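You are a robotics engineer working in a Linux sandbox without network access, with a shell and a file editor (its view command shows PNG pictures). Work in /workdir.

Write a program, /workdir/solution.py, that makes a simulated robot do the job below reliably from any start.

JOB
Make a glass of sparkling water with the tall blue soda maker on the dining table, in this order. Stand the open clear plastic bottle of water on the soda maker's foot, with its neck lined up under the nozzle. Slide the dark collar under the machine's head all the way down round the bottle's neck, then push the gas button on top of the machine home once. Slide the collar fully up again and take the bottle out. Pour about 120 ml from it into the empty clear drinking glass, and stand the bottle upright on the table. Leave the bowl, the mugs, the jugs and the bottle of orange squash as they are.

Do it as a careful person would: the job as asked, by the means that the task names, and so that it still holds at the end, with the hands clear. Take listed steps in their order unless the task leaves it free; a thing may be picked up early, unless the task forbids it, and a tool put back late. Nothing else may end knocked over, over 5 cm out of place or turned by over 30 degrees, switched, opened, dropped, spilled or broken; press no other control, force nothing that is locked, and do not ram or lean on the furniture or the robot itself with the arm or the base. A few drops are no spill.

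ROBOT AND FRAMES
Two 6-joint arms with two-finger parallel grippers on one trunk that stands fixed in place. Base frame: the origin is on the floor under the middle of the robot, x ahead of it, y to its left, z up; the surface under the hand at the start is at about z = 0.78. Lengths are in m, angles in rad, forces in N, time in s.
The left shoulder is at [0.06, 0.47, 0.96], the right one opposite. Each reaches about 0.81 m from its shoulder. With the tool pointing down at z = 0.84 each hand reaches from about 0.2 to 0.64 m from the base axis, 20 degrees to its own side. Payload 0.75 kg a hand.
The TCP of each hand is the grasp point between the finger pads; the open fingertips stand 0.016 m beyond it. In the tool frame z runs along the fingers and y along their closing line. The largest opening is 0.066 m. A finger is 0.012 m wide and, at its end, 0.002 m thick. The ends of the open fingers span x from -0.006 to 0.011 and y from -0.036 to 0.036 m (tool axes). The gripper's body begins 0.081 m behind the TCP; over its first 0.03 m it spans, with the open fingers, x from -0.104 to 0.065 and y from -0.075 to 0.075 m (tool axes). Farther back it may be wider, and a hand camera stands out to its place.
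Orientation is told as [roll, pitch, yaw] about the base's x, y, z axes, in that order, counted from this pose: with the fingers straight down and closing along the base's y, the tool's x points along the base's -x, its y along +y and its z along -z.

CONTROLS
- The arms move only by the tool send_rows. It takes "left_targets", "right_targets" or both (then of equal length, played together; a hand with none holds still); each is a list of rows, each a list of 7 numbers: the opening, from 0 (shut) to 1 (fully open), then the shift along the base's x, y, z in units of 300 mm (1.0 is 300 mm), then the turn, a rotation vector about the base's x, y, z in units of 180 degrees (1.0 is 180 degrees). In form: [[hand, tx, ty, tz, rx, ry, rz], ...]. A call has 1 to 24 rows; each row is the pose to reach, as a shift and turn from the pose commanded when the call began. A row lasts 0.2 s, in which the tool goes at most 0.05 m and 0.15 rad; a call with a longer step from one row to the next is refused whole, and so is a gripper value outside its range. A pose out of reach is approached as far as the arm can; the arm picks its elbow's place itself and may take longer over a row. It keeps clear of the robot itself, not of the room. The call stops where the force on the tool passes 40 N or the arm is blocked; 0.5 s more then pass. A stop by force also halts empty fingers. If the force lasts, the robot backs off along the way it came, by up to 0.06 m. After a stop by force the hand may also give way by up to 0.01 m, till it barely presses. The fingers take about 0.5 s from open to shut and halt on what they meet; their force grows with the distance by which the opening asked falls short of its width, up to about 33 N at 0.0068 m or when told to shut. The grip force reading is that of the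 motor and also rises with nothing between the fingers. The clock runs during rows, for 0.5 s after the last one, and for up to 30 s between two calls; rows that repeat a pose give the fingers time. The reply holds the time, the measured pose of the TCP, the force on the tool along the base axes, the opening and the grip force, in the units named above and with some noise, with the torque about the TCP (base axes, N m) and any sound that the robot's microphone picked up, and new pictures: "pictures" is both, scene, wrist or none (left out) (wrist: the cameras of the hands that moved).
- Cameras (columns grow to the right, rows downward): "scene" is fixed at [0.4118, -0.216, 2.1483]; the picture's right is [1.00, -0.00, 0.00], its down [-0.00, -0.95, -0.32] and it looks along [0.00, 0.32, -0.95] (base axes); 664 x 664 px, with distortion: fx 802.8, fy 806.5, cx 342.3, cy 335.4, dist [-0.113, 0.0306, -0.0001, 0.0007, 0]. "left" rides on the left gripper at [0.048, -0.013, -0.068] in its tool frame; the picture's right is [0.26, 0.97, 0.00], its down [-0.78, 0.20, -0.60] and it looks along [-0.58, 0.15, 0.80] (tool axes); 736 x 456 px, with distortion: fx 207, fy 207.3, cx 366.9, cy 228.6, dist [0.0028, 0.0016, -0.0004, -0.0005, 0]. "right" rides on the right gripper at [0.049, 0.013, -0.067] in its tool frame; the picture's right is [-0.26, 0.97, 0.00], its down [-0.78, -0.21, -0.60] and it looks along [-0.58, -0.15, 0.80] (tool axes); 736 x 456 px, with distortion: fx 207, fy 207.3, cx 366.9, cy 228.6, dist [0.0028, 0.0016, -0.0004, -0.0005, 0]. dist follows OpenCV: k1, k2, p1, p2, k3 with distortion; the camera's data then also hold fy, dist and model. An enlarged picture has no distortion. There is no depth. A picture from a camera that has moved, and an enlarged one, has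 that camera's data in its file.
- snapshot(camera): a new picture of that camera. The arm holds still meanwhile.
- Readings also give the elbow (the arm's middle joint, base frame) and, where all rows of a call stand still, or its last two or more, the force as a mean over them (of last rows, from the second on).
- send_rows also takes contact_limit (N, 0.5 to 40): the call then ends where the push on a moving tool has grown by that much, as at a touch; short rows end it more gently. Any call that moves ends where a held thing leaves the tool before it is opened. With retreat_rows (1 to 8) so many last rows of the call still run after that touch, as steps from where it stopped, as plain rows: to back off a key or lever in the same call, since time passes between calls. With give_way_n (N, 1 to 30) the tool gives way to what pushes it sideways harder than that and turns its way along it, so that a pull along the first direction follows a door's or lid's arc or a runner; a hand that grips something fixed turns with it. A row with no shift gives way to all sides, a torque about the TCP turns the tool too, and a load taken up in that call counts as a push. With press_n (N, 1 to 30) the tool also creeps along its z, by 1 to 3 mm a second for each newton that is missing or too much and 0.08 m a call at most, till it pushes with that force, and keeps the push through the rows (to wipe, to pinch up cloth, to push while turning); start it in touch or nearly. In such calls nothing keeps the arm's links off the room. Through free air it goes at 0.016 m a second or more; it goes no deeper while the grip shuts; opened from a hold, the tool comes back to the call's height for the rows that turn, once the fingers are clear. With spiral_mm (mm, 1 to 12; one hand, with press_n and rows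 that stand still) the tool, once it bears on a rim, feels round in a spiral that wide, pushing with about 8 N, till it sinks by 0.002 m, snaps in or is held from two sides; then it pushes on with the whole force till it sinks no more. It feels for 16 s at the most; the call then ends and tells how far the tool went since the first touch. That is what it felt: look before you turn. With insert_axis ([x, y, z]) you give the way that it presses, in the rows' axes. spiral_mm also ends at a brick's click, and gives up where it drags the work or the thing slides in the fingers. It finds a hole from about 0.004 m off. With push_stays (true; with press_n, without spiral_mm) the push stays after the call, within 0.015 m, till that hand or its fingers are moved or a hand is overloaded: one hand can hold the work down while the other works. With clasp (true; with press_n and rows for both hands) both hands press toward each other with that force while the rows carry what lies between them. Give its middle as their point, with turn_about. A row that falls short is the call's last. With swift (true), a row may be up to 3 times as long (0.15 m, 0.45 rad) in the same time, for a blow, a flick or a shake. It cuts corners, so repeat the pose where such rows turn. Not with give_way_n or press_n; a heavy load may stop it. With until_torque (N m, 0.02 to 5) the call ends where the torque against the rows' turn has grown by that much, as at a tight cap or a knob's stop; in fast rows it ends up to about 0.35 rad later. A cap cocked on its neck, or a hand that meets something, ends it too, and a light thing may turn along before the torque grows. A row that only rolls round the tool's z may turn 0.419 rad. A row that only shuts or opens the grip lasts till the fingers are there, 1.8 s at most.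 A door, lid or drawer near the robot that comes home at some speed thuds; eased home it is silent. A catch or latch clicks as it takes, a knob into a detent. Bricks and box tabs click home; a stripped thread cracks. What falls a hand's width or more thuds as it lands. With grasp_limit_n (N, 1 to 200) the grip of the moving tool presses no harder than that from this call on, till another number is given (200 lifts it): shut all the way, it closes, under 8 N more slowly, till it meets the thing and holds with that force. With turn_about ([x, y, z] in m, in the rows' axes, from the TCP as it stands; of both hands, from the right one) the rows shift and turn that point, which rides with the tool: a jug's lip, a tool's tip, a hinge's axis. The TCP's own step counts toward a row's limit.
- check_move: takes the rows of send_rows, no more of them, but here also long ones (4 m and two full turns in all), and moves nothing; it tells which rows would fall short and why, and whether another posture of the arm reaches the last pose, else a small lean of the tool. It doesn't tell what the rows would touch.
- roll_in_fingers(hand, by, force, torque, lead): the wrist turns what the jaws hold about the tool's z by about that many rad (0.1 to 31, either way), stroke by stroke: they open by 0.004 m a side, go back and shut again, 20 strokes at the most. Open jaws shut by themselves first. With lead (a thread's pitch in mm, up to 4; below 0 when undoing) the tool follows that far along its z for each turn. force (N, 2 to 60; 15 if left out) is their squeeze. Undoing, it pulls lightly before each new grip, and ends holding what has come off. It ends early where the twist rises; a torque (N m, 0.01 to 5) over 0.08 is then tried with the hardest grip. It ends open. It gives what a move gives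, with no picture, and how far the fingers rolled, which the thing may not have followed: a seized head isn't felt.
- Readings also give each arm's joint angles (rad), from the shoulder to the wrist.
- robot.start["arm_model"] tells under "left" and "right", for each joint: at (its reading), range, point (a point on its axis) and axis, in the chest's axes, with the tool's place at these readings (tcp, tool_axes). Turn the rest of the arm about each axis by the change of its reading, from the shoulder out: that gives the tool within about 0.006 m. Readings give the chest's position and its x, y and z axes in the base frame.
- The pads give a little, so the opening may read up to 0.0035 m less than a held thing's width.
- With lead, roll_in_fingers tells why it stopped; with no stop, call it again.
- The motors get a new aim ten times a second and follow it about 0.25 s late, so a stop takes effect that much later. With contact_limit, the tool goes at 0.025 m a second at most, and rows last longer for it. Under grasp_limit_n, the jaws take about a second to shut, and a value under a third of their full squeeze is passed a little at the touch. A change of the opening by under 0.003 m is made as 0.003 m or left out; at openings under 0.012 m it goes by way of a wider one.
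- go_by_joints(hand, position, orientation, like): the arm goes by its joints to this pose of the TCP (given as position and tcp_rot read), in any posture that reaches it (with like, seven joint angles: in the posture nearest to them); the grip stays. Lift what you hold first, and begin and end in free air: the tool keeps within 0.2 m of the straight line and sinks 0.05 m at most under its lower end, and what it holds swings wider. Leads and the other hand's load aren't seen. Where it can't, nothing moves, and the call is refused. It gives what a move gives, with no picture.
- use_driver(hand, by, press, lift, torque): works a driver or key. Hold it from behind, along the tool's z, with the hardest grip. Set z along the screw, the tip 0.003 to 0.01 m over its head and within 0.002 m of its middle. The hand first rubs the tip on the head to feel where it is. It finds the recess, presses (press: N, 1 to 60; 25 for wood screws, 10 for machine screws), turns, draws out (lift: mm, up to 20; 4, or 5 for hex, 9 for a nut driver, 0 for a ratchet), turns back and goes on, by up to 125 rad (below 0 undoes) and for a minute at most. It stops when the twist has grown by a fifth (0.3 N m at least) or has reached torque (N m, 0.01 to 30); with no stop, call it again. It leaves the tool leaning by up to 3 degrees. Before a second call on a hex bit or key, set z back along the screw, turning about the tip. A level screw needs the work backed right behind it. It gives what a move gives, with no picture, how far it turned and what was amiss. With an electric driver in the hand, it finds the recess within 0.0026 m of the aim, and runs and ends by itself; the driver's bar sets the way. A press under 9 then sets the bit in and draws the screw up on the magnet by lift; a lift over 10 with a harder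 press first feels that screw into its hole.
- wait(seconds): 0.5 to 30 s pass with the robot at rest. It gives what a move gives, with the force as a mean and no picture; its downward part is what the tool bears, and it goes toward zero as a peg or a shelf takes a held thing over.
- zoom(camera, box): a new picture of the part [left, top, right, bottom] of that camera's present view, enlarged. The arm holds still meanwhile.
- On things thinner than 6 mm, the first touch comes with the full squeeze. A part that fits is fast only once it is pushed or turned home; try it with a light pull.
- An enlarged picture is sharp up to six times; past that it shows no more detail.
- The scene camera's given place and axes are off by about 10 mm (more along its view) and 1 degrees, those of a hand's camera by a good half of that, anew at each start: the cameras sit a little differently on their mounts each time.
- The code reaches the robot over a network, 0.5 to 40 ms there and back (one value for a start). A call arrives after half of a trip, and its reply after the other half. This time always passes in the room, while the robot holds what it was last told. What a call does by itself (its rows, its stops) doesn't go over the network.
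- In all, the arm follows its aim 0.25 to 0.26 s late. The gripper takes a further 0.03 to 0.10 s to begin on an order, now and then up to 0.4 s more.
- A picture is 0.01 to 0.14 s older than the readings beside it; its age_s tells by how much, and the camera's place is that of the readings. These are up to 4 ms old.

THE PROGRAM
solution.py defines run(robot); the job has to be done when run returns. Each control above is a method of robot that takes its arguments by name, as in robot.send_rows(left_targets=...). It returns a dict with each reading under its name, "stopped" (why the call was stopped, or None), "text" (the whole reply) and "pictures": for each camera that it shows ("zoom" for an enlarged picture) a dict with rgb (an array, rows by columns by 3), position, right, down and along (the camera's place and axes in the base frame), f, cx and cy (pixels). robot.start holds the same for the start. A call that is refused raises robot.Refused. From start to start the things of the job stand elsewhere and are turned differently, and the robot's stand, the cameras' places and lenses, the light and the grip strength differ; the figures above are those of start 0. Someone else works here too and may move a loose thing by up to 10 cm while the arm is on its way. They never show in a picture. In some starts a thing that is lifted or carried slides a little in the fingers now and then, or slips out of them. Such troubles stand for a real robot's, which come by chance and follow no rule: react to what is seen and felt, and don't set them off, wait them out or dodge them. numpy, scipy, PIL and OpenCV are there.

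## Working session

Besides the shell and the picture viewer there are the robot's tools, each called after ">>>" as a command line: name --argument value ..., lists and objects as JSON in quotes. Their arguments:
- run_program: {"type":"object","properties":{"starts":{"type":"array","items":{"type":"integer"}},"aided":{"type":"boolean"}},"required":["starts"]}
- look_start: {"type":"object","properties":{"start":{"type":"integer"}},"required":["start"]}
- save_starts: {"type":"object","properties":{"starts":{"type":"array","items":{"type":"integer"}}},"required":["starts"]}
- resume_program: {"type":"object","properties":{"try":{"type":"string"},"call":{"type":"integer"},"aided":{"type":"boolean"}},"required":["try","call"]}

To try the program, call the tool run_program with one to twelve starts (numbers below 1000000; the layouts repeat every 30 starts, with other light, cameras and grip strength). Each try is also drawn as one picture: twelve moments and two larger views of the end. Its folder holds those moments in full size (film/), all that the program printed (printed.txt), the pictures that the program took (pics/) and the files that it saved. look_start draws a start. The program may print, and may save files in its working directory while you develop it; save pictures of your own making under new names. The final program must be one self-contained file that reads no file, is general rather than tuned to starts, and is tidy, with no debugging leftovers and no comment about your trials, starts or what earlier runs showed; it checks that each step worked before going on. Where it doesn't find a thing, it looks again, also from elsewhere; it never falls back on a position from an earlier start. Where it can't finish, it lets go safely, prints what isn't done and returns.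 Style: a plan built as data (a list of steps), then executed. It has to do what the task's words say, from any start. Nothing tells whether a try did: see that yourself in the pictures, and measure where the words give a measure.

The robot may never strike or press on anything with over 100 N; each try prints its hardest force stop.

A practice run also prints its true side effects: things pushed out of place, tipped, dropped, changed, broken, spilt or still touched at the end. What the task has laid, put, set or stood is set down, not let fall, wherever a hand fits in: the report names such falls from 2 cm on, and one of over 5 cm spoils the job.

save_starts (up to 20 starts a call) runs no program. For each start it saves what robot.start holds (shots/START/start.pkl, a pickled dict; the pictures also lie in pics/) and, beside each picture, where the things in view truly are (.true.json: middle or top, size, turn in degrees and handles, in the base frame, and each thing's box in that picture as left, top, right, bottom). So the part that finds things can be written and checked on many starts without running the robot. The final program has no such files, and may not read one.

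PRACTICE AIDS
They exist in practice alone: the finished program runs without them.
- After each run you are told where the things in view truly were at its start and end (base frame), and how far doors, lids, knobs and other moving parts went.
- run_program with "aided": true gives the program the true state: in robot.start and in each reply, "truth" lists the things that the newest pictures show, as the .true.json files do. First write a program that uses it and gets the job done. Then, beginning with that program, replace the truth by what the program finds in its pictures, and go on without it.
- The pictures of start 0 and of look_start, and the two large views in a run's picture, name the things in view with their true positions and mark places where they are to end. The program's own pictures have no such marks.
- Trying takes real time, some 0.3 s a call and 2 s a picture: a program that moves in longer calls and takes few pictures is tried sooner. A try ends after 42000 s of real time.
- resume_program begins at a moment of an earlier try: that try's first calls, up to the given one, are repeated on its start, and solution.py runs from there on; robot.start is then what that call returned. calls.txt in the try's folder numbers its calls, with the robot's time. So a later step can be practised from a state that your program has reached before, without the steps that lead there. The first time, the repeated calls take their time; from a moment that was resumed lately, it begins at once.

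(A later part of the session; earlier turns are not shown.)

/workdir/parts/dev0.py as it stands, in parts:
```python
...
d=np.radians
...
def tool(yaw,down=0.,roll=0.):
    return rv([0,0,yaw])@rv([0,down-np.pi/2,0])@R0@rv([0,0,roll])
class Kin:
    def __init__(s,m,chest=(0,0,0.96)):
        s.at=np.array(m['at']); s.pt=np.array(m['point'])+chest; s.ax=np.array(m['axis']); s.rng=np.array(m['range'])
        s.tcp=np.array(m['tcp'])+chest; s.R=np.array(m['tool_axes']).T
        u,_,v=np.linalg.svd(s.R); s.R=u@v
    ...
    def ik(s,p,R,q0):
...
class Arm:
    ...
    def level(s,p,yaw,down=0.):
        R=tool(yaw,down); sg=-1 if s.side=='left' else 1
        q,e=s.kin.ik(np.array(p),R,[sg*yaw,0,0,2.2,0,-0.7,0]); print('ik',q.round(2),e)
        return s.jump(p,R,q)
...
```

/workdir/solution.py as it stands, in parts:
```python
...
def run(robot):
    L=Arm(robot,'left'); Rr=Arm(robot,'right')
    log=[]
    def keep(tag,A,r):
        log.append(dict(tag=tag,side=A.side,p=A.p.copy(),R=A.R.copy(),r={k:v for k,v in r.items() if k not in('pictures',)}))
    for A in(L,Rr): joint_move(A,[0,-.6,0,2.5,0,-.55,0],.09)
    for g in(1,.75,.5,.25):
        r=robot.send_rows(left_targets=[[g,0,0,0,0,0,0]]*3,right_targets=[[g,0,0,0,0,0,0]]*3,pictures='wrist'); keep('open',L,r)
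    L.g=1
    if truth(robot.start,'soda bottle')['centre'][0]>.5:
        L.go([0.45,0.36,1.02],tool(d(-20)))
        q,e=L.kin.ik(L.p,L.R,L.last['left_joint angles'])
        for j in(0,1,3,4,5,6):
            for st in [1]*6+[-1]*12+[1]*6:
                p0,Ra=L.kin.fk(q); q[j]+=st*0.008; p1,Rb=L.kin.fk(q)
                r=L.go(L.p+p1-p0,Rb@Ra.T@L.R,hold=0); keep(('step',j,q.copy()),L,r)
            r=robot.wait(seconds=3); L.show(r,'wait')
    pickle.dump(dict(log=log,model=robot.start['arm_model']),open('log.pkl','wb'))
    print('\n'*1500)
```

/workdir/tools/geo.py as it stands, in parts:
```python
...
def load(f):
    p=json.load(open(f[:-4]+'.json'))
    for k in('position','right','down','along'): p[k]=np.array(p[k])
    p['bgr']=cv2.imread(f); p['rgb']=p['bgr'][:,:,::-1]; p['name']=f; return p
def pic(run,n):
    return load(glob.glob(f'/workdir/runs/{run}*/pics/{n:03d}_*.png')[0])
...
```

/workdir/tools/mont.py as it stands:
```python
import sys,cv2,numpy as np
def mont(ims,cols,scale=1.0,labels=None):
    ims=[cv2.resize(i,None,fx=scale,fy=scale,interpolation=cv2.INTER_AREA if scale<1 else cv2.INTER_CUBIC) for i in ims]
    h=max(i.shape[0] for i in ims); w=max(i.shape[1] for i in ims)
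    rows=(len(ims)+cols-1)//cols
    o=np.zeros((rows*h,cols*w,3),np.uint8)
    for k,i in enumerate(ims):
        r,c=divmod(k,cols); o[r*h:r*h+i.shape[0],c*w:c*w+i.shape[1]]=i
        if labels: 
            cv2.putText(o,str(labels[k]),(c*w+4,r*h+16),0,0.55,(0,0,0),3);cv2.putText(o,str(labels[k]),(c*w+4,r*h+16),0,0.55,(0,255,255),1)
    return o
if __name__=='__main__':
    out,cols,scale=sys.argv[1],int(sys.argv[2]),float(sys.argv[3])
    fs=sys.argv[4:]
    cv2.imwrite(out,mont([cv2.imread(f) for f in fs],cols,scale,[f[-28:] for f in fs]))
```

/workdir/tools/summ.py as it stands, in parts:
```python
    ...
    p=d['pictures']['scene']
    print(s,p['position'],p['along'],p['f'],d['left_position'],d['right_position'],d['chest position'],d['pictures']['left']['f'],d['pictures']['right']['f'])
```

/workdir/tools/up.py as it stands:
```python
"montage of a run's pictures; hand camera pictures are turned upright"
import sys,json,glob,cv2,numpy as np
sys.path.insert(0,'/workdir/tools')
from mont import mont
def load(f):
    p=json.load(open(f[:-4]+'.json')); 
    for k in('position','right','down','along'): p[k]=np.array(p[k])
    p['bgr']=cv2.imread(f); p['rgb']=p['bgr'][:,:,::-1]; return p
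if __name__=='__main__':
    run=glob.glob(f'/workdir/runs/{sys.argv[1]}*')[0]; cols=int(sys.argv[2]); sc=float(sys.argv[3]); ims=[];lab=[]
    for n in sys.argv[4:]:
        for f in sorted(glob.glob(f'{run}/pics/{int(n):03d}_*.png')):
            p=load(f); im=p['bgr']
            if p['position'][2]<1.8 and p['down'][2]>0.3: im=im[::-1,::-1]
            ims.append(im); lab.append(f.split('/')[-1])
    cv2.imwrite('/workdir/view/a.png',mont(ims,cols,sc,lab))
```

```bash
cd /workdir; cat tools/mfit.py; cat tools/bfit.py | head -60; cat shots/0/pics/000_scene.true.json | head -150
```

```text
from geo import *
G=dict(fx0=-.08,fx1=.145,fy=.065,fz=.015,fr=.004,cx0=.06,cx1=.15,cy=.045,cz0=.01,cz1=.40,cr=.022,hx0=-.045,hx1=.15,hy=.047,hz0=.36,hz1=.452,hr=.012,
  tx0=-.07,tx1=-.028,ty=.018,tz0=.338,tz1=.346,tr=.002,kr=.029,kz=.325,nr=.003,nz=.25,br=.02,bz=.459,dy=.025,dz0=.40,dz1=.418)
O=np.array([.59,.2,.78])
def boxes(g): return dict(foot=([g['fx0'],-g['fy'],0],[g['fx1'],g['fy'],g['fz']],g['fr']),col=([g['cx0'],-g['cy'],g['cz0']],[g['cx1'],g['cy'],g['cz1']],g['cr']),
   head=([g['hx0'],-g['hy'],g['hz0']],[g['hx1'],g['hy'],g['hz1']],g['hr']),tab=([g['tx0'],-g['ty'],g['tz0']],[g['tx1'],g['ty'],g['tz1']],g['tr']))
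def model(g,eye):
    parts={k:rbox(*b,eye,n=6 if k=='tab' else 14) for k,b in boxes(g).items()}
    parts['collar']=cyl([0,0],g['kr'],g['kz'],g['hz0'],eye,6)
    parts['noz']=cyl([0,0],g['nr'],g['nz'],g['kz']-.01,eye,8)
    parts['noztip']=(np.array([[0,0,g['nz']]]),np.array([[0,0,-1.]]),np.ones(1,bool))
    P,N,ok=circ([0,0],g['kr'],g['kz'],24); parts['rim']=(P,N*0+[0,0,-1],(N@eye<0)==(eye[2]<g['kz']))
    P,N,ok=circ([.02,0],g['br'],g['bz'],24); parts['button']=(P,N,(N@eye<0)&(eye[2]>.5))
    t=(np.arange(6)+.5)/6; P=[];N=[]
    for s in(-1,1):
        P+=[[g['hx0'],s*g['dy'],g['dz0']+(g['dz1']-g['dz0'])*k] for k in t]; N+=[[0,s,0]]*6
        P+=[[g['hx0'],g['dy']*(2*k-1),g['dz1'] if s>0 else g['dz0']] for k in t]; N+=[[0,0,s]]*6
    parts['disp']=(np.array(P),np.array(N,float),np.full(24,eye[0]<-.1 and eye[2]<.6))
    lab=sum([[k]*len(v[0]) for k,v in parts.items()],[])
    return [np.concatenate([v[i] for v in parts.values()]) for i in range(3)]+[np.array(lab)]
def hidden(g,eye,P,lab):
    t=np.r_[0,np.linspace(.0,.3,100)]; D=eye-P; L=np.linalg.norm(D,axis=1)[:,None]; Q=P[:,None]+(D/L)[:,None]*np.minimum(t[None,:,None],L[:,None])
    h=np.zeros(len(P),bool); back=np.zeros(len(P),bool); Qb=P[:,None]-(D/L)[:,None]*t[None,:,None]
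    for k,b in boxes(g).items():
        h|=(sdbox(Q,*b).min(1)<-.0003)&(lab!=k)
        if k!='tab': back|=(sdbox(Qb,*b).min(1)<.002)&(lab!=k)
    h|=((np.hypot(Q[...,0],Q[...,1])<g['kr']-.001)&(Q[...,2]>g['kz']+.001)&(Q[...,2]<.4)).any(1)
    return h|(back&np.isin(lab,['foot','col','head']))
def draw(p,R,t,g,sc=1):
    P,N,ok,lab=model(g,t-O); ok=ok&~hidden(g,t-O,P,lab)&(((P+O-t)@R)[:,2]>.02); im=cv2.resize(p['bgr'],None,fx=sc,fy=sc,interpolation=cv2.INTER_CUBIC)
    for u in project(p,R,t,P[ok]+O):
        if abs(u).max()<3000: cv2.circle(im,tuple((((u+.5)*sc-.5)*16).astype(int).tolist()),20,(0,0,255),-1,cv2.LINE_AA,4)
    return im
if __name__=='__main__':
    ims=[]
    for run,n in(('003',3),('003',8),('003',12),('003',15),('004',11),('004',17)):
        p=pic(run,n); ims.append(draw(p,axes(p),p['position'],G))
    cv2.imwrite('/workdir/view/a.png',mont(ims,3,1))
from geo import *
p=pic('004',5); q=pic('004',6)
def rays(p,U,dy=0):
    U=(np.array(U,float)-[0,dy])/2-.25; v=np.c_[(U[:,0]-p['cx'])/p['f'],(U[:,1]-p['cy'])/p['f'],np.ones(len(U))]@axes(p).T; return v/np.linalg.norm(v,axis=1)[:,None]
ring=rays(p,[(548,272),(570,240),(620,205),(700,165),(790,135),(860,125),(905,129),(933,160),(915,195),(860,238),(790,270),(700,299),(620,312),(570,306)])
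body=rays(p,[(437,0),(495,150),(545,285),(913,0),(925,90),(934,160)])
cone=rays(q,[(400,1000),(500,1100),(690,1287),(1062,910),(1020,1185)],908)
neck=rays(q,[(703,1310),(735,1430),(1023,1215),(1058,1360)],908)
top=rays(q,[(770,1483),(850,1499),(930,1487),(1010,1450),(1050,1405)],908)
def f(x):
    o=np.array([x[0],x[1],x[2]]); R=rv([x[3],x[4],0]); e=R.T@(p['position']-o); zr,zs,zn,rn,rb=x[5:]
    def onc(v,z,r): v=v@R; P=e+v*((z-e[2])/v[:,2])[:,None]; return (np.hypot(P[:,0],P[:,1])-r)*np.abs(v[:,2])*1.5
    def sil(v,fr):
        v=v@R; t=np.linspace(.1,.4,3000); P=e+v[:,None]*t[None,:,None]; return (np.hypot(P[...,0],P[...,1])-fr(P[...,2])).min(1)
    return 1000*np.r_[onc(ring,zr,.0391),sil(body,lambda z:rb),sil(cone,lambda z:rb+(rn-rb)*(z-zs)/(zn-zs)),sil(neck,lambda z:rn),onc(top,.228,rn)]
s=least_squares(f,[.362,-.013,.78,0,0,.15,.152,.205,.019,.039],x_scale=.01); print(s.x.round(4),s.fun.round(2))
# scene zooms
for n,c in((1,(.362,-.013)),(2,(.521,.448))):
    z=pic('003',n)
    def ry(U): U=np.array(U,float); v=np.c_[(U[:,0]-z['cx'])/z['f'],(U[:,1]-z['cy'])/z['f'],np.ones(len(U))]@(rv(np.radians([-1.,.67,.2]))@axes(z)).T; return v
    e=z['position']+[-.002,-.003,-.005]
    def at(U,h): v=ry(U); return (e+v*((h-e[2])/v[:,2])[:,None])[:,:2]
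    if n==1:
        for name,U,h in(('ring',[(153,283),(468,290),(305,131),(310,441)],.78+s.x[5]),('neck',[(217,227),(379,229),(298,147),(297,307)],1.008),('base',[(330,517)],.78)):
            P=at(U,h); print(name,P.round(4).tolist())
    else:
        for name,U,h in(('rim',[(872-664,247),(1110-664,249),(991-664,141),(991-664,356)],.875),('rimin',[(879-664,247),(1103-664,249)],.875),('base',[(968-664,473),(968-664,303),(879-664,400),(1056-664,410)],.78)):
            P=at(U,h); print(name,P.round(4).tolist())
{"time_s": 0.0, "things": [{"name": "soda bottle", "centre": [0.362, -0.013, 0.894], "size": [0.08, 0.078, 0.228], "yaw": 2.0, "tilt": 0, "foot_top_z": [0.78, 1.008], "box": [294, 421, 347, 486]}, {"name": "soda maker's seat", "top": [0.59, 0.2, 0.795], "size": [0.084, 0.084], "yaw": -90.0}, {"name": "soda maker collar", "centre": [0.585, 0.2, 1.15], "handles": [[0.538, 0.2, 1.122]], "moves": "slides", "axis": [0.0, 0.0, -1.0], "now": 0.0006, "shut_open": [0.0, 0.095], "box": [436, 254, 458, 280]}, {"name": "soda maker gas button", "centre": [0.61, 0.2, 1.236], "handles": [[0.61, 0.2, 1.239]], "moves": "slides", "axis": [0.0, 0.0, -1.0], "now": -0.0, "shut_open": [0.0, 0.004], "box": [499, 216, 529, 246]}, {"name": "juice glass", "centre": [0.521, 0.448, 0.828], "size": [0.07, 0.068, 0.095], "yaw": 114.0, "tilt": 0, "foot_top_z": [0.78, 0.875], "box": [394, 173, 435, 228]}, {"name": "dining table", "top": [0.44, -0.08, 0.78], "size": [1.4, 0.24], "yaw": 90.0}]}
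```

View /workdir/start0/pics/000_scene.png

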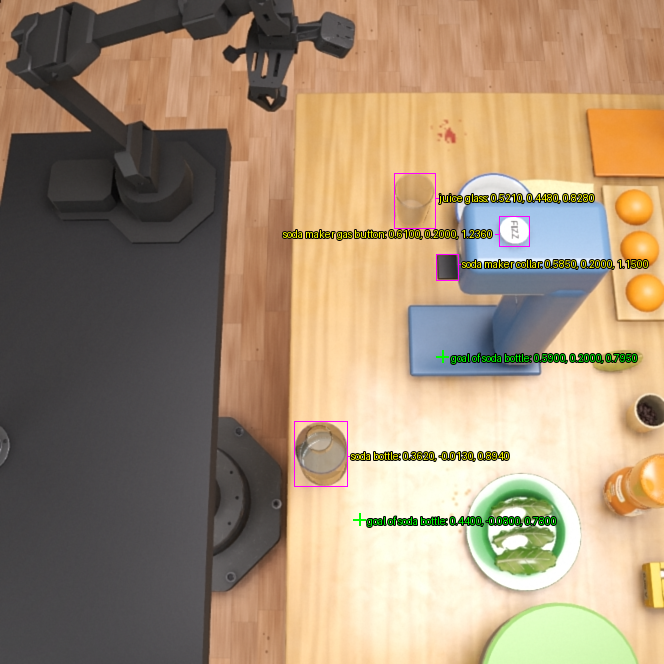

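```bash
cd /workdir; ls runs/003_start0/pics/*.png runs/004_start0/pics/*.png | xargs -n1 basename | tr '\n' ' '; python3 tools/up.py 004 3 0.9 3 4 5 6 7 8 9 10 11 12 13 14
```

```text
000_left.png 000_right.png 000_scene.png 001_zoom.png 002_zoom.png 003_zoom.png 007_right.png 008_zoom.png 011_left.png 012_zoom.png 013_scene.png 015_left.png 016_zoom.png 017_scene.png 000_left.png 000_right.png 000_scene.png 004_right.png 005_zoom.png 006_zoom.png 010_right.png 011_zoom.png 012_zoom.png 016_left.png 017_zoom.png 018_zoom.png 019_right.png 020_zoom.png 021_scene.png 022_zoom.png 024_left.png 025_right.png 026_zoom.png 027_scene.png 028_zoom.png 
```

View /workdir/view/a.png

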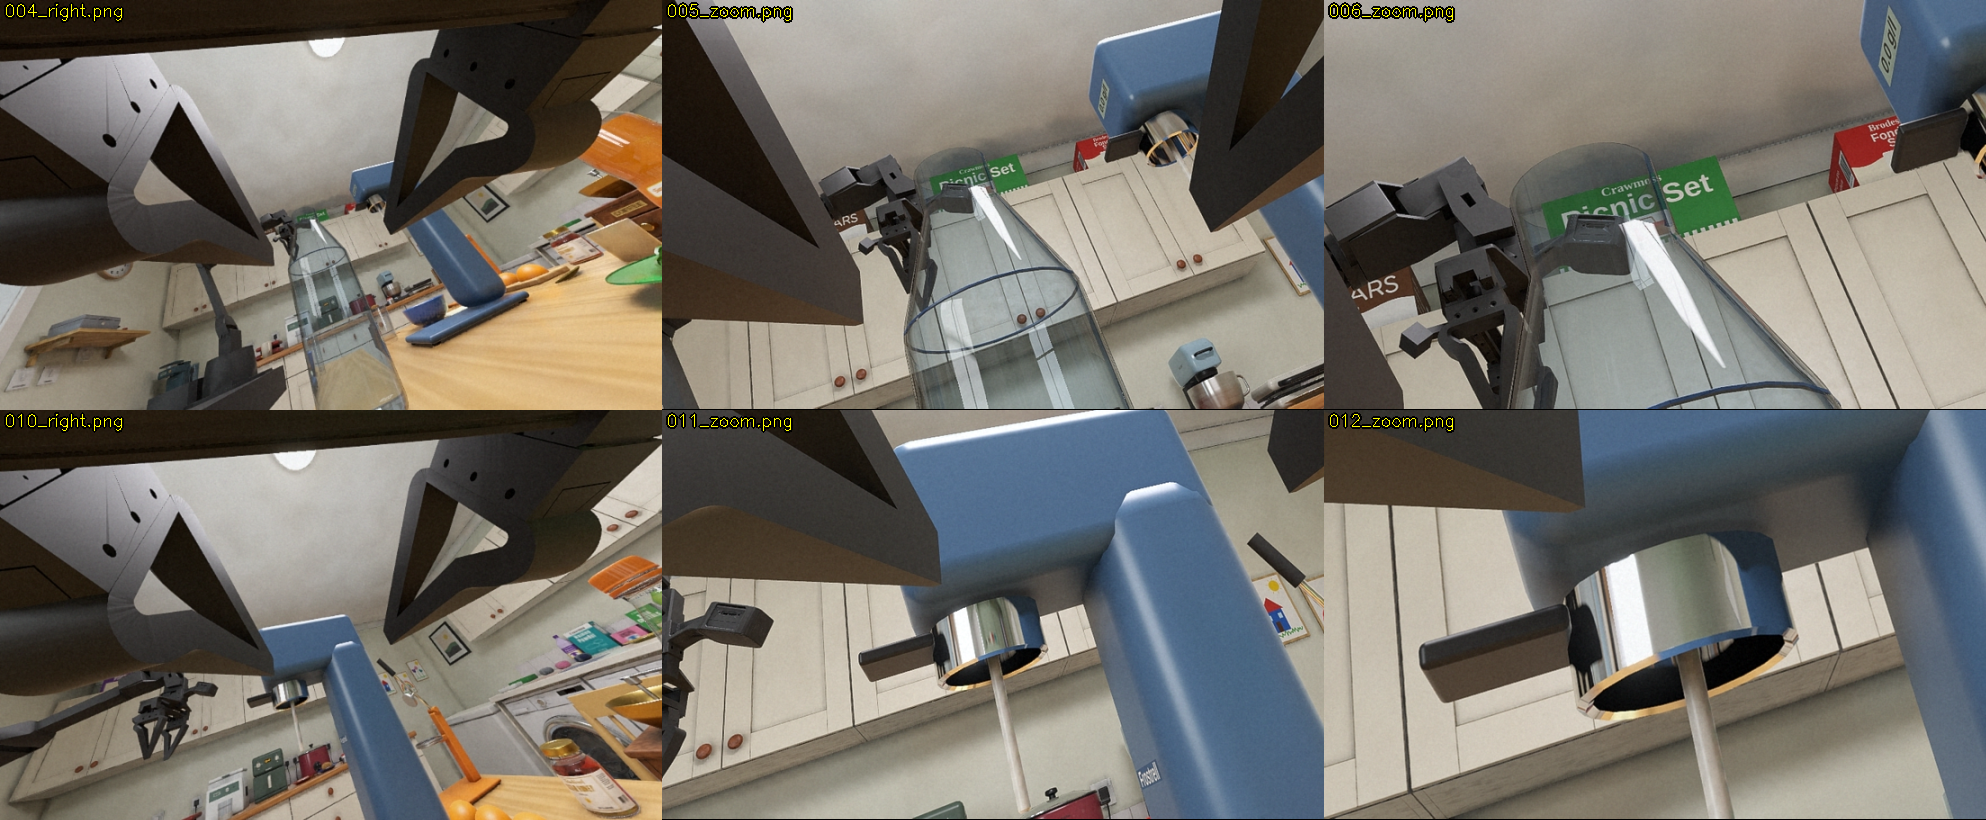

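```bash
cd /workdir; cat > tools/reach.py <<'E'
import sys,json,pickle; sys.path.insert(0,'parts')
from dev0 import *
r=pickle.load(open('shots/0/start.pkl','rb')); m=r['arm_model']['left']; K=Kin(m)
print(np.round(K.rng,2).tolist()); print(np.round(K.pt,4).tolist(),np.round(K.ax,3).tolist(),K.at,K.tcp)
for s in range(30):
    T={t['name']:t for t in json.load(open(f'shots/{s}/pics/000_scene.true.json'))['things']}
    try:
        b=np.array(T['soda bottle']['centre']); g=np.array(T['juice glass']['centre']); my=T["soda maker's seat"]['top'][1]
    except KeyError as e: print(s,e); continue
    ok=''
    for h in range(-90,91,15):
        good=True
        for z in(.93,1.04):
            p=np.r_[g[:2],z]; R=tool(d(h)); w=p-.2*R[:,2]; a=np.arctan2(w[1]-.47,w[0]-.06)
            q,e=K.ik(p,R,[a,0,0,2.3,np.clip(-(d(h)-a),-1,1),-.9,0]); 
            if e>1e-3: q,e=K.ik(p,R,[a,0,0,2.3,np.clip((d(h)-a),-1,1),-.9,0])
            good&=e<1e-3
        ok+='#' if good else '.'
    print(s,my,'bottle',b[:2],round(np.hypot(b[0]-.06,b[1]-.47),3),'glass',g[:2],round(np.hypot(g[0]-.06,g[1]-.47),3),round(np.degrees(np.arctan2(g[1]-.47,g[0]-.06))),ok)
E
python3 tools/reach.py; sed -n 1,60p runs/005_start6/calls.txt | cut -c1-160 | head -20
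```

```text
[[-3.05, 3.05], [-1.82, 1.22], [0.0, 0.0], [0.03, 3.11], [-3.05, 3.05], [-1.83, 2.2], [-3.05, 3.05]]
[[0.06, 0.47, 0.912], [0.06, 0.47, 0.96], [0.06, 0.47, 0.96], [0.0176, 0.4699, 1.2629], [0.2074, 0.4702, 1.3258], [0.3023, 0.4704, 1.3573], [0.3014, 0.4703, 1.2525]] [[0.0, 0.0, -1.0], [-0.002, 1.0, 0.0], [0.0, 0.0, 0.0], [-0.002, 1.0, 0.0], [-0.949, -0.002, -0.315], [-0.001, 1.0, -0.001], [0.009, 0.001, 1.0]] [-1.57000e-03 -3.35100e-01  0.00000e+00  1.58581e+00  8.70000e-04
  1.89997e+00 -4.19000e-03] [0.3006 0.4702 1.1575]
0 0.2 bottle [ 0.362 -0.013] 0.57 glass [0.521 0.448] 0.462 -3 .###########.
1 0.2 bottle [0.35 0.02] 0.535 glass [0.437 0.345] 0.397 -18 ###########..
2 0.2 bottle [0.355 0.042] 0.52 glass [0.338 0.342] 0.306 -25 ##########...
3 0.2 bottle [0.402 0.005] 0.577 glass [0.382 0.353] 0.343 -20 ##########...
4 0.2 bottle [0.399 0.123] 0.485 glass [0.494 0.386] 0.442 -11 ###########..
5 0.2 bottle [0.415 0.088] 0.521 glass [0.361 0.302] 0.345 -29 ##########...
6 0.2 bottle [ 0.526 -0.095] 0.732 glass [0.391 0.236] 0.405 -35 ##########...
7 0.2 bottle [ 0.39  -0.097] 0.656 glass [0.336 0.462] 0.276 -2 ..####.####..
8 0.2 bottle [0.47  0.021] 0.608 glass [0.335 0.461] 0.275 -2 ..####.####..
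9 0.2 bottle [ 0.471 -0.087] 0.692 glass [0.392 0.394] 0.341 -13 .##########..
10 0.2 bottle [ 0.495 -0.121] 0.734 glass [0.444 0.412] 0.388 -9 .##########..
11 0.2 bottle [ 0.462 -0.025] 0.638 glass [0.424 0.411] 0.369 -9 .##########..
12 0.25 bottle [0.527 0.092] 0.601 glass [0.413 0.396] 0.361 -12 ###########..
13 0.2 bottle [0.4   0.077] 0.52 glass [0.35  0.435] 0.292 -7 .##########..
14 0.2 bottle [0.381 0.001] 0.568 glass [0.343 0.259] 0.353 -37 #########....
15 0.25 bottle [0.346 0.047] 0.511 glass [0.326 0.349] 0.292 -24 ##########...
16 0.3 bottle [ 0.434 -0.045] 0.636 glass [0.407 0.322] 0.377 -23 ##########...
17 0.3 bottle [0.375 0.045] 0.529 glass [0.431 0.339] 0.393 -19 ###########..
18 0.2 bottle [ 0.451 -0.059] 0.658 glass [0.378 0.376] 0.332 -16 ##########...
19 0.2 bottle [ 0.368 -0.103] 0.651 glass [0.528 0.429] 0.47 -5 .###########.
20 0.2 bottle [0.344 0.104] 0.463 glass [0.492 0.397] 0.438 -10 ###########..
21 0.2 bottle [0.538 0.042] 0.642 glass [0.525 0.362] 0.477 -13 ###########..
22 0.2 bottle [ 0.528 -0.012] 0.672 glass [0.435 0.329] 0.401 -21 ##########...
23 0.25 bottle [0.354 0.065] 0.5 glass [0.446 0.415] 0.39 -8 .##########..
24 0.2 bottle [0.407 0.026] 0.564 glass [0.516 0.399] 0.461 -9 ###########..
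25 0.2 bottle [0.392 0.071] 0.519 glass [0.484 0.333] 0.446 -18 ###########..
26 0.2 bottle [ 0.481 -0.097] 0.706 glass [0.479 0.324] 0.444 -19 ###########..
27 0.2 bottle [0.355 0.085] 0.485 glass [0.453 0.443] 0.394 -4 .###########.
28 0.2 bottle [0.517 0.034] 0.632 glass [0.445 0.352] 0.403 -17 ###########..
29 0.2 bottle [0.425 0.112] 0.511 glass [0.543 0.393] 0.489 -9 ###########..
1 3.3 s go_by_joints
2 3.3 s snapshot
3 5.5 s send_rows
4 5.5 s snapshot
5 5.6 s zoom
6 7.6 s send_rows
7 7.6 s snapshot
8 8.9 s send_rows
9 8.9 s snapshot
10 10.6 s send_rows
11 10.6 s snapshot
12 10.6 s zoom
13 11.3 s send_rows
14 11.3 s snapshot
15 15.2 s send_rows
16 15.2 s snapshot
17 18.7 s send_rows
18 19.6 s send_rows
19 19.6 s snapshot
20 23.3 s send_rows
```

```bash
cd /workdir; ls runs/006_start3/pics/*.png | xargs -n1 basename | tr '\n' ' '; python3 - <<'E'
import sys; sys.path.insert(0,'tools')
from geo import *
ims=[]
for s in (1,2,3,4,5,7):
    fs=sorted(glob.glob(f'runs/006_start{s}/pics/*zoom.png'))
    ims+=[cv2.resize(cv2.imread(f),(400,400),interpolation=cv2.INTER_AREA) for f in fs[:2]]
cv2.imwrite('view/a.png',mont(ims,4,1))
E
```

```text
000_left.png 000_right.png 000_scene.png Traceback (most recent call last):
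  File "<stdin>", line 7, in <module>
  File "/workdir/tools/mont.py", line 4, in mont
    h=max(i.shape[0] for i in ims); w=max(i.shape[1] for i in ims)
ValueError: max() iterable argument is empty
```

View /workdir/view/a.png

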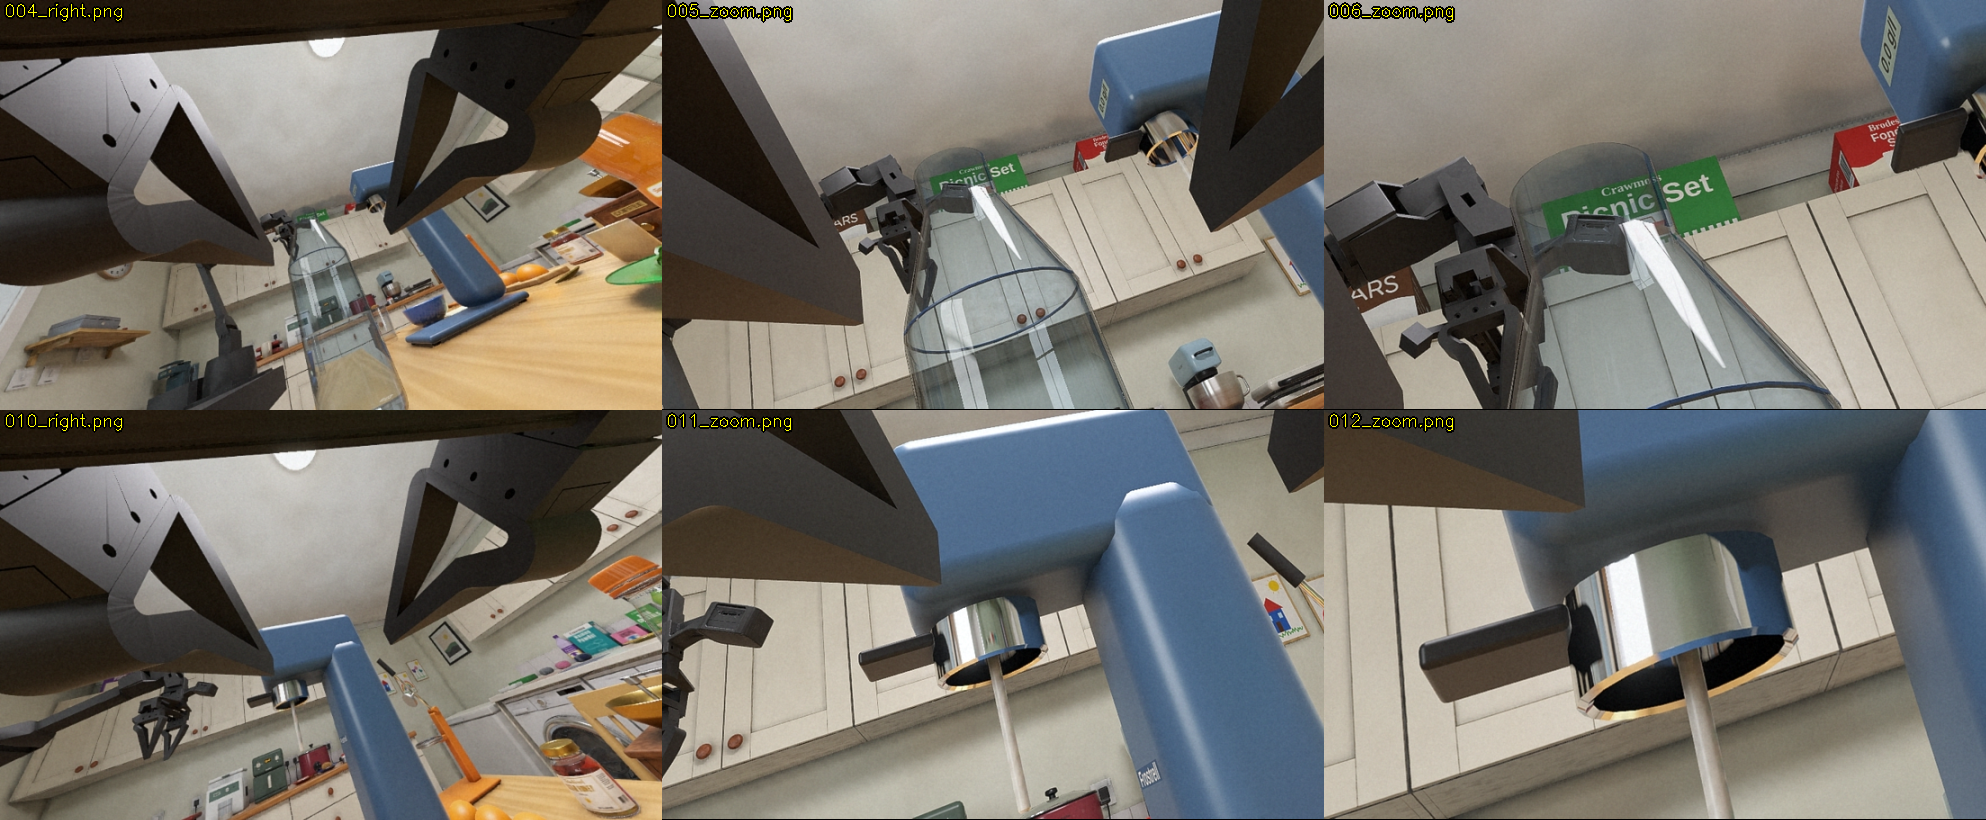

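```bash
cd /workdir; python3 - <<'E'
import sys,pickle; sys.path.insert(0,'tools')
from geo import *
ims=[cv2.resize(pic('003',n)['bgr'],(240,240),interpolation=cv2.INTER_AREA) for n in (1,2)]
for s in range(1,20):
    r=pickle.load(open(f'shots/{s}/start.pkl','rb')); im=cv2.copyMakeBorder(r['pictures']['scene']['rgb'][:,:,::-1],60,60,60,60,cv2.BORDER_CONSTANT)
    T={t['name']:t for t in json.load(open(f'shots/{s}/pics/000_scene.true.json'))['things']}
    for n in('soda bottle','juice glass'):
        b=T[n]['box']; u=(b[0]+b[2])//2+60; v=(b[1]+b[3])//2+60
        ims.append(cv2.resize(im[v-45:v+45,u-45:u+45],(240,240),interpolation=cv2.INTER_CUBIC))
cv2.imwrite('view/a.png',mont(ims,8,1))
E
```

```text
(no output)
```

View /workdir/view/a.png

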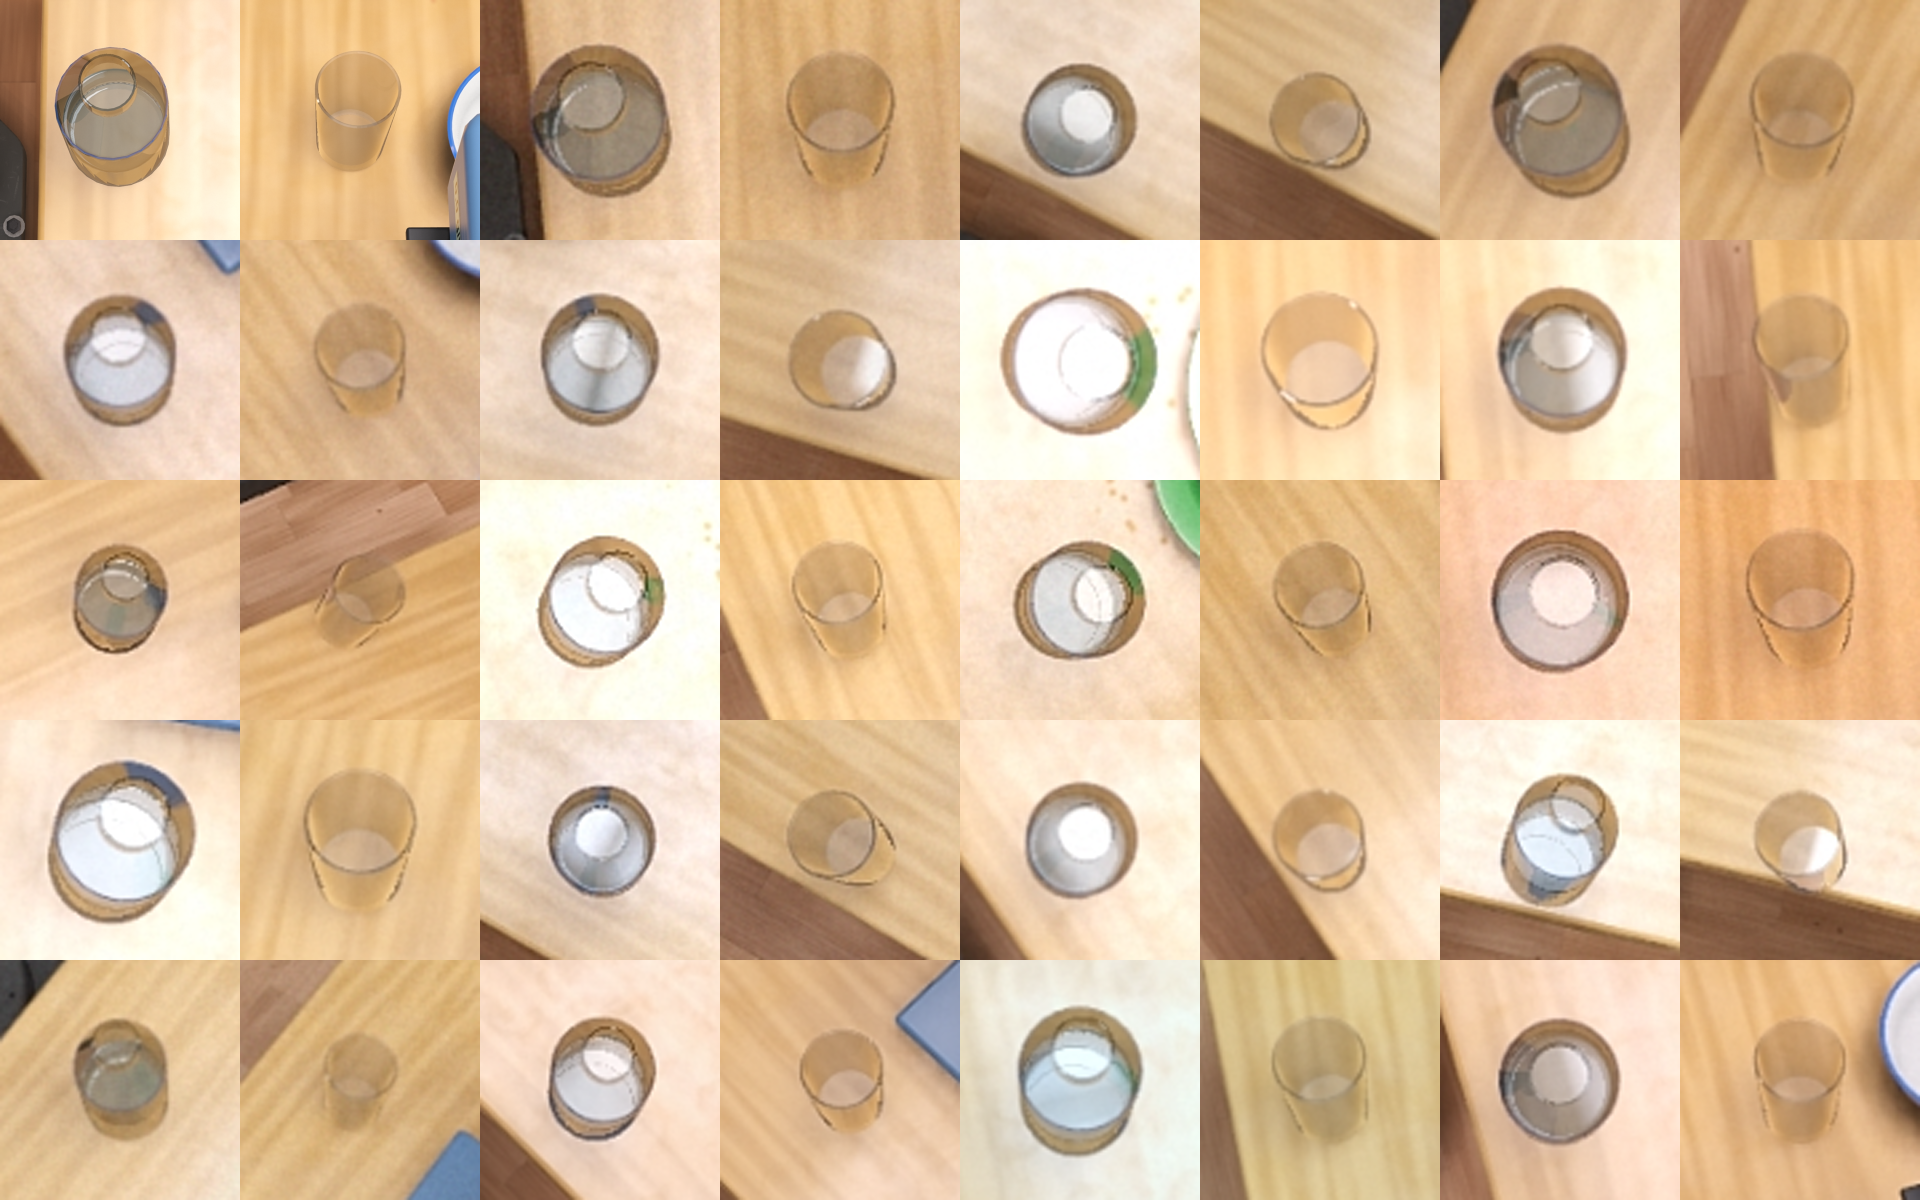

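```bash
cd /workdir; cat > parts/a_geom.py <<'E'
"""Makes a glass of sparkling water with the soda maker, using the left arm.

Models of the fingers, the soda maker, the bottle and the glass are fitted to
edges in the pictures. One Kalman filter holds their places together with the
errors of the cameras and of the arm's readings. PLAN, at the end, lists the
steps. Lengths are in m, angles in rad, volumes in ml.
"""
from collections import namedtuple

import cv2
import numpy as np
from scipy.spatial.transform import Rotation

UP = np.array([0.0, 0.0, 1.0])
TABLE = 0.78
FINGERS_DOWN = np.diag([-1.0, 1.0, -1.0])
deg = np.radians

# The soda maker: origin on the table under the nozzle, x towards its back.
Box = namedtuple("Box", "low high round")
FOOT = Box((-0.08, -0.065, 0.0), (0.15, 0.065, 0.015), 0.004)
COLUMN = Box((0.0643, -0.0532, 0.01), (0.1463, 0.0532, 0.40), 0.0264)
HEAD = Box((-0.0402, -0.0503, 0.353), (0.1457, 0.0503, 0.452), 0.018)
TAB = Box((-0.064, -0.0175, 0.339), (-0.027, 0.0175, 0.344), 0.002)
COLLAR_RADIUS, COLLAR_FOOT, COLLAR_TRAVEL = 0.0295, 0.328, 0.095
NOZZLE_RADIUS, NOZZLE_TIP = 0.003, 0.2565
BUTTON, BUTTON_RADIUS = np.array([0.02, 0.0, 0.459]), 0.0178
DISPLAY_HALF_WIDTH, DISPLAY_LOW, DISPLAY_HIGH = 0.0253, 0.3975, 0.414

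# Turned shapes, as (radius, height) from the base up.
BOTTLE = ((0.039, 0.0), (0.039, 0.152), (0.019, 0.204), (0.019, 0.228))
BOTTLE_RING = (0.0395, 0.1505)
GLASS = ((0.0285, 0.0), (0.035, 0.095))

# Edges of a finger in tool axes (y counted outwards from its pad), each with
# the side on which the air lies.
FINGER_EDGES = (
    ((0.0001, -0.0002, 0.0157), (-0.0178, 0.0046, -0.035), (0, -1, 0)),
    ((0.0001, -0.0002, 0.0157), (0.0075, -0.0001, 0.0159), (0, -1, 0)),
    ((0.00996, 0.0022, 0.015), (0.01545, 0.0137, -0.012), (1, 0, 0)),
)


class Failed(Exception):
    """A step could not be done."""


# ---------------------------------------------------------------- geometry

def turn(vector):
    return cv2.Rodrigues(np.asarray(vector, float))[0]


def turn_between(a, b):
    """Rotation vector, in base axes, that takes orientation a to b."""
    return Rotation.from_matrix(b @ a.T).as_rotvec()


def unit(v):
    return v / (np.linalg.norm(v, axis=-1, keepdims=True) + 1e-12)


def squared_up(axes):
    u, _, vt = np.linalg.svd(np.array(axes, float).T)
    return u @ vt


def direction(heading):
    return np.array([np.cos(heading), np.sin(heading), 0.0])


def heading_of(v):
    return np.arctan2(v[1], v[0])


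def attitude(heading, pitch=0.0, roll=0.0):
    """Tool axes for fingers along a heading, pitched down from level.

    With no roll the camera is underneath and the fingers close sideways.
    """
    return (turn(heading * UP) @ turn([0, pitch - np.pi / 2, 0])
            @ FINGERS_DOWN @ turn(roll * UP))


class Pose(namedtuple("Pose", "p R")):
    """A place and axes."""

    def __matmul__(self, other):
        return Pose(self.p + self.R @ other.p, self.R @ other.R)

    def inverse(self):
        return Pose(-self.R.T @ self.p, self.R.T)

    def place(self, points):
        return np.asarray(points) @ self.R.T + self.p

    def nudged(self, twist):
        return Pose(self.p + twist[:3], turn(twist[3:]) @ self.R)

    def shifted(self, shift):
        return Pose(self.p + shift, self.R)

    def twist_to(self, other):
        return np.r_[other.p - self.p, turn_between(self.R, other.R)]


def standing(x, y, height=0.0, yaw=0.0):
    return Pose(np.array([x, y, TABLE + height]), turn(yaw * UP))


def tool_reading(reply):
    axes = Rotation.from_euler("xyz", reply["left_tcp_rot"]).as_matrix()
    return Pose(np.array(reply["left_position"], float), axes @ FINGERS_DOWN)


class Linkage:
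    """Kinematics of the left arm, over its six moving joints."""

    def __init__(self, start):
        model = start["arm_model"]["left"]
        chest = Pose(np.array(start["chest position"]), squared_up(start["chest axes"]))
        self.moving = np.flatnonzero(np.ptp(model["range"], axis=1) > 0)
        self.rest = np.array(model["at"])[self.moving]
        self.limits = np.array(model["range"])[self.moving]
        self.points = chest.place(model["point"])[self.moving]
        self.axes = unit(np.array(model["axis"])[self.moving]) @ chest.R.T
        self.tool = chest @ Pose(np.array(model["tcp"]), squared_up(model["tool_axes"]))
        self.shoulder = self.points[1]

    def joints(self, reply):
        return np.array(reply["left_joint angles"])[self.moving]

    def forward(self, q):
        """The tool's pose and its Jacobian."""
        link, points, axes = Pose(np.zeros(3), np.eye(3)), [], []
        for point, axis, angle in zip(self.points, self.axes, q - self.rest):
            points.append(link.place(point))
            axes.append(link.R @ axis)
            swing = turn(axis * angle)
            link = link @ Pose(point - swing @ point, swing)
        tool = link @ self.tool
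        return tool, np.vstack([np.cross(axes, tool.p - points).T, np.transpose(axes)])

    def solve(self, goal, q):
        """Joint angles near q for a pose, and how far they miss it."""
        weight = np.array([1, 1, 1, 0.3, 0.3, 0.3])
        for _ in range(80):
            tool, jacobian = self.forward(q)
            miss, jacobian = tool.twist_to(goal) * weight, jacobian * weight[:, None]
            if np.linalg.norm(miss) < 1e-4:
                break
            step = jacobian.T @ np.linalg.solve(jacobian @ jacobian.T + 2e-4 * np.eye(6), miss)
            q = np.clip(q + step / max(1.0, np.abs(step).max() / 0.3), *self.limits.T)
        return q, np.linalg.norm(miss)

    def heading_to(self, point):
        return heading_of(point - self.shoulder)


# ---------------------------------------------------------------- outlines

class Outline(namedtuple("Outline", "points along outward kind")):
    """Points on the edges that a thing shows, and what kind of edge each is."""

    def only(self, keep):
        return Outline(*(part[keep] for part in self))


def joined(outlines):
    return Outline(*map(np.concatenate, zip(*outlines)))


def line(a, b, outward, kind, spacing):
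    a, b = np.asarray(a, float), np.asarray(b, float)
    n = max(2, int(np.linalg.norm(b - a) / spacing))
    points = a + np.outer((np.arange(n) + 0.5) / n, b - a)
    return Outline(points, np.tile(unit(b - a), (n, 1)),
                   np.tile(np.asarray(outward, float), (n, 1)), np.full(n, kind))


def circle(radius, height, kind, lean=0.0, count=48):
    angles = np.arange(count) * 2 * np.pi / count
    radial = np.c_[np.cos(angles), np.sin(angles), np.zeros(count)]
    return Outline(radius * radial + height * UP, np.cross(UP, radial),
                   radial + lean * UP, np.full(count, kind))


def box_outline(box, eye, kind, spacing):
    low, high = np.add(box.low, box.round), np.subtract(box.high, box.round)
    edges = []
    for a, b, c in ((0, 1, 2), (1, 2, 0), (2, 0, 1)):
        for side_b, side_c in ((-1, -1), (-1, 1), (1, -1), (1, 1)):
            start = low.copy()
            start[b], start[c] = (high if side_b > 0 else low)[b], (high if side_c > 0 else low)[c]
            end = start.copy()
            end[a] = high[a]
            sight = (eye - start)[[b, c]]
            spread = np.arccos(min(1.0, box.round / np.linalg.norm(sight)))
            for angle in heading_of(sight) + spread * np.array([-1, 1]):
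                normal = np.zeros(3)
                normal[b], normal[c] = np.cos(angle), np.sin(angle)
                if normal[b] * side_b >= 0 and normal[c] * side_c >= 0:
                    bulge = box.round * normal
                    edges.append(line(start + bulge, end + bulge, normal, kind, spacing))
    return joined(edges)


def flank_outline(profile, eye, kind, spacing):
    """The straight side edges of a turned shape."""
    edges = [circle(0, 0, kind).only(slice(0))]
    for (r0, z0), (r1, z1) in zip(profile, profile[1:]):
        reach = (r0 + (r1 - r0) / (z1 - z0) * (eye[2] - z0)) / np.hypot(eye[0], eye[1])
        if abs(reach) < 1:
            for side in (-1, 1):
                radial = direction(heading_of(eye) + side * np.arccos(reach))
                edges.append(line(r0 * radial + z0 * UP, r1 * radial + z1 * UP, radial, kind, spacing))
    return joined(edges)


def turned_outline(profile, eye, kind, spacing):
    """Side edges, and the arcs where a face seen meets a face turned away."""
    edges = [flank_outline(profile, eye, kind, spacing)]
    corners = np.array([(0, profile[0][1]), *profile, (0, profile[-1][1])])
    runs = unit(np.diff(corners, axis=0))
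    for (radius, height), below, above in zip(profile, runs, runs[1:]):
        if below[0] * above[1] - below[1] * above[0] > 0:
            lean = -(below[0] + above[0]) / (below[1] + above[1])
            arc = circle(radius, height, kind, lean, int(2 * np.pi * radius / spacing))
            sight = eye - arc.points
            out, up = (sight[:, :2] * arc.outward[:, :2]).sum(1), sight[:, 2]
            edges.append(arc.only((out * below[1] - up * below[0]) * (out * above[1] - up * above[0]) < 0))
    return joined(edges)


def crosses(box, points, eye, behind=False):
    """Whether the sight lines meet a box before the points (or anywhere)."""
    margin = 0.25 * box.round
    sight = points - eye + 1e-9
    ends = np.stack([(np.add(box.low, margin) - eye) / sight, (np.subtract(box.high, margin) - eye) / sight])
    enter, leave = ends.min(0).max(1), ends.max(0).min(1)
    return (enter < leave) & (leave > 0) & (behind | (enter < 1))


def machine_outline(eye):
    body, edges = (FOOT, COLUMN, HEAD), []
    for box in body:
        edge = box_outline(box, eye, "blue", 0.006)
        edges.append(edge.only(~np.any([crosses(b, edge.points, eye, True) for b in body if b is not box], 0)))
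    if eye[2] > BUTTON[2] + 0.05:
        rim = circle(BUTTON_RADIUS, 0.0, "pale", count=24)
        rim = rim._replace(points=rim.points + BUTTON)
        edges.append(rim.only(rim.outward @ (eye - BUTTON) < 0))
    if (HEAD.low[0] - eye[0]) > 0.3 * np.linalg.norm(eye - (HEAD.low[0], 0, DISPLAY_LOW)):
        x, y = HEAD.low[0], DISPLAY_HALF_WIDTH
        for side, z in ((-1, DISPLAY_LOW), (1, DISPLAY_HIGH)):
            edges.append(line((x, -y, z), (x, y, z), side * UP, "pale", 0.005))
            edges.append(line((x, side * y, DISPLAY_LOW), (x, side * y, DISPLAY_HIGH), (0, side, 0), "pale", 0.005))
    return joined(edges)


def bottle_outline(eye):
    return joined([turned_outline(BOTTLE, eye, "clear", 0.004), circle(*BOTTLE_RING, "ring")])


def glass_outline(eye):
    rim = circle(GLASS[-1][0] - 0.001, GLASS[-1][1], "rim")
    return joined([turned_outline(GLASS, eye, "faint", 0.004), rim.only(rim.outward @ eye > 0)])


def fingers_outline(opening):
    edges = []
    for side in (-1, 1):
        mirror, pad = np.array([1, side, 1]), np.array([0, side * opening / 2, 0])
        edges += [line(mirror * a + pad, mirror * b + pad, mirror * air, "dark", 0.002)
                  for a, b, air in FINGER_EDGES]
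    return joined(edges)
E
python3 - <<'E'
import pickle
r=pickle.load(open('/workdir/shots/0/start.pkl','rb')); print(r.keys()); print({k:v for k,v in r['pictures']['left'].items() if k!='rgb'}); print(r['chest position'],r['chest axes'])
L=pickle.load(open('/workdir/runs/005_start6/log.pkl','rb')); print(type(L), L.keys() if isinstance(L,dict) else len(L)); l=L['log'] if isinstance(L,dict) else L
print(len(l),[ (x.get('tag'),x.get('side')) for x in l]); print(l[0].keys(), l[0]['r'].keys())
E
ls runs/005_start6/pics/*.png | xargs -n1 basename | tr '\n' ' '; cat runs/005_start6/pics/$(ls runs/005_start6/pics | grep zoom.json | head -1)
```

```text
dict_keys(['stopped', 'text', 'clock', 'left_position', 'left_tcp_rot', 'left_ft_force', 'left_ft_torque', 'left_opening', 'left_grasp_force', 'left_joint angles', 'left_elbow', 'right_position', 'right_tcp_rot', 'right_ft_force', 'right_ft_torque', 'right_opening', 'right_grasp_force', 'right_joint angles', 'right_elbow', 'chest position', 'chest axes', 'pictures', 'arm_model'])
{'position': array([0.254 , 0.4582, 1.2264]), 'right': array([-0.2525,  0.9676,  0.0012]), 'down': array([0.7807, 0.203 , 0.591 ]), 'along': array([ 0.5716,  0.1502, -0.8067]), 'f': 207.0, 'cx': 366.9, 'cy': 228.6, 'fy': 207.3, 'dist': array([ 0.0028,  0.0016, -0.0004, -0.0005,  0.    ]), 'model': 'radial', 'age_s': 0.024}
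[0.0001, 0.0002, 0.96] [[1.0, 0.0, 0.0], [0.0, 1.0, 0.0], [0.0, 0.0, 1.0]]
<class 'dict'> dict_keys(['log', 'model'])
14 [(None, 'left'), (None, 'left'), (None, 'left'), (None, 'left'), (None, 'left'), (None, 'left'), (None, 'left'), (None, 'left'), (None, 'left'), (None, 'left'), (None, 'left'), (None, 'right'), (None, 'right'), (None, 'right')]
dict_keys(['side', 'p', 'R', 'r', 'pos']) dict_keys(['stopped', 'text', 'taken', 'truth'])
000_left.png 000_right.png 000_scene.png 002_left.png 005_left.png 006_zoom.png 008_left.png 010_left.png 013_left.png 014_zoom.png 016_left.png 018_left.png 022_left.png 024_left.png 027_left.png 029_left.png 032_right.png 033_zoom.png 035_right.png 036_zoom.png 037_zoom.png 039_right.png 040_zoom.png 041_zoom.png {"position": [0.3514, 0.1904, 1.0475], "right": [-0.0013, 0.9695, -0.2452], "down": [-0.5834, 0.1983, 0.7876], "along": [0.8122, 0.1441, 0.5653], "f": 414.6, "cx": 379.5, "cy": 374.1, "age_s": 0.035}
```

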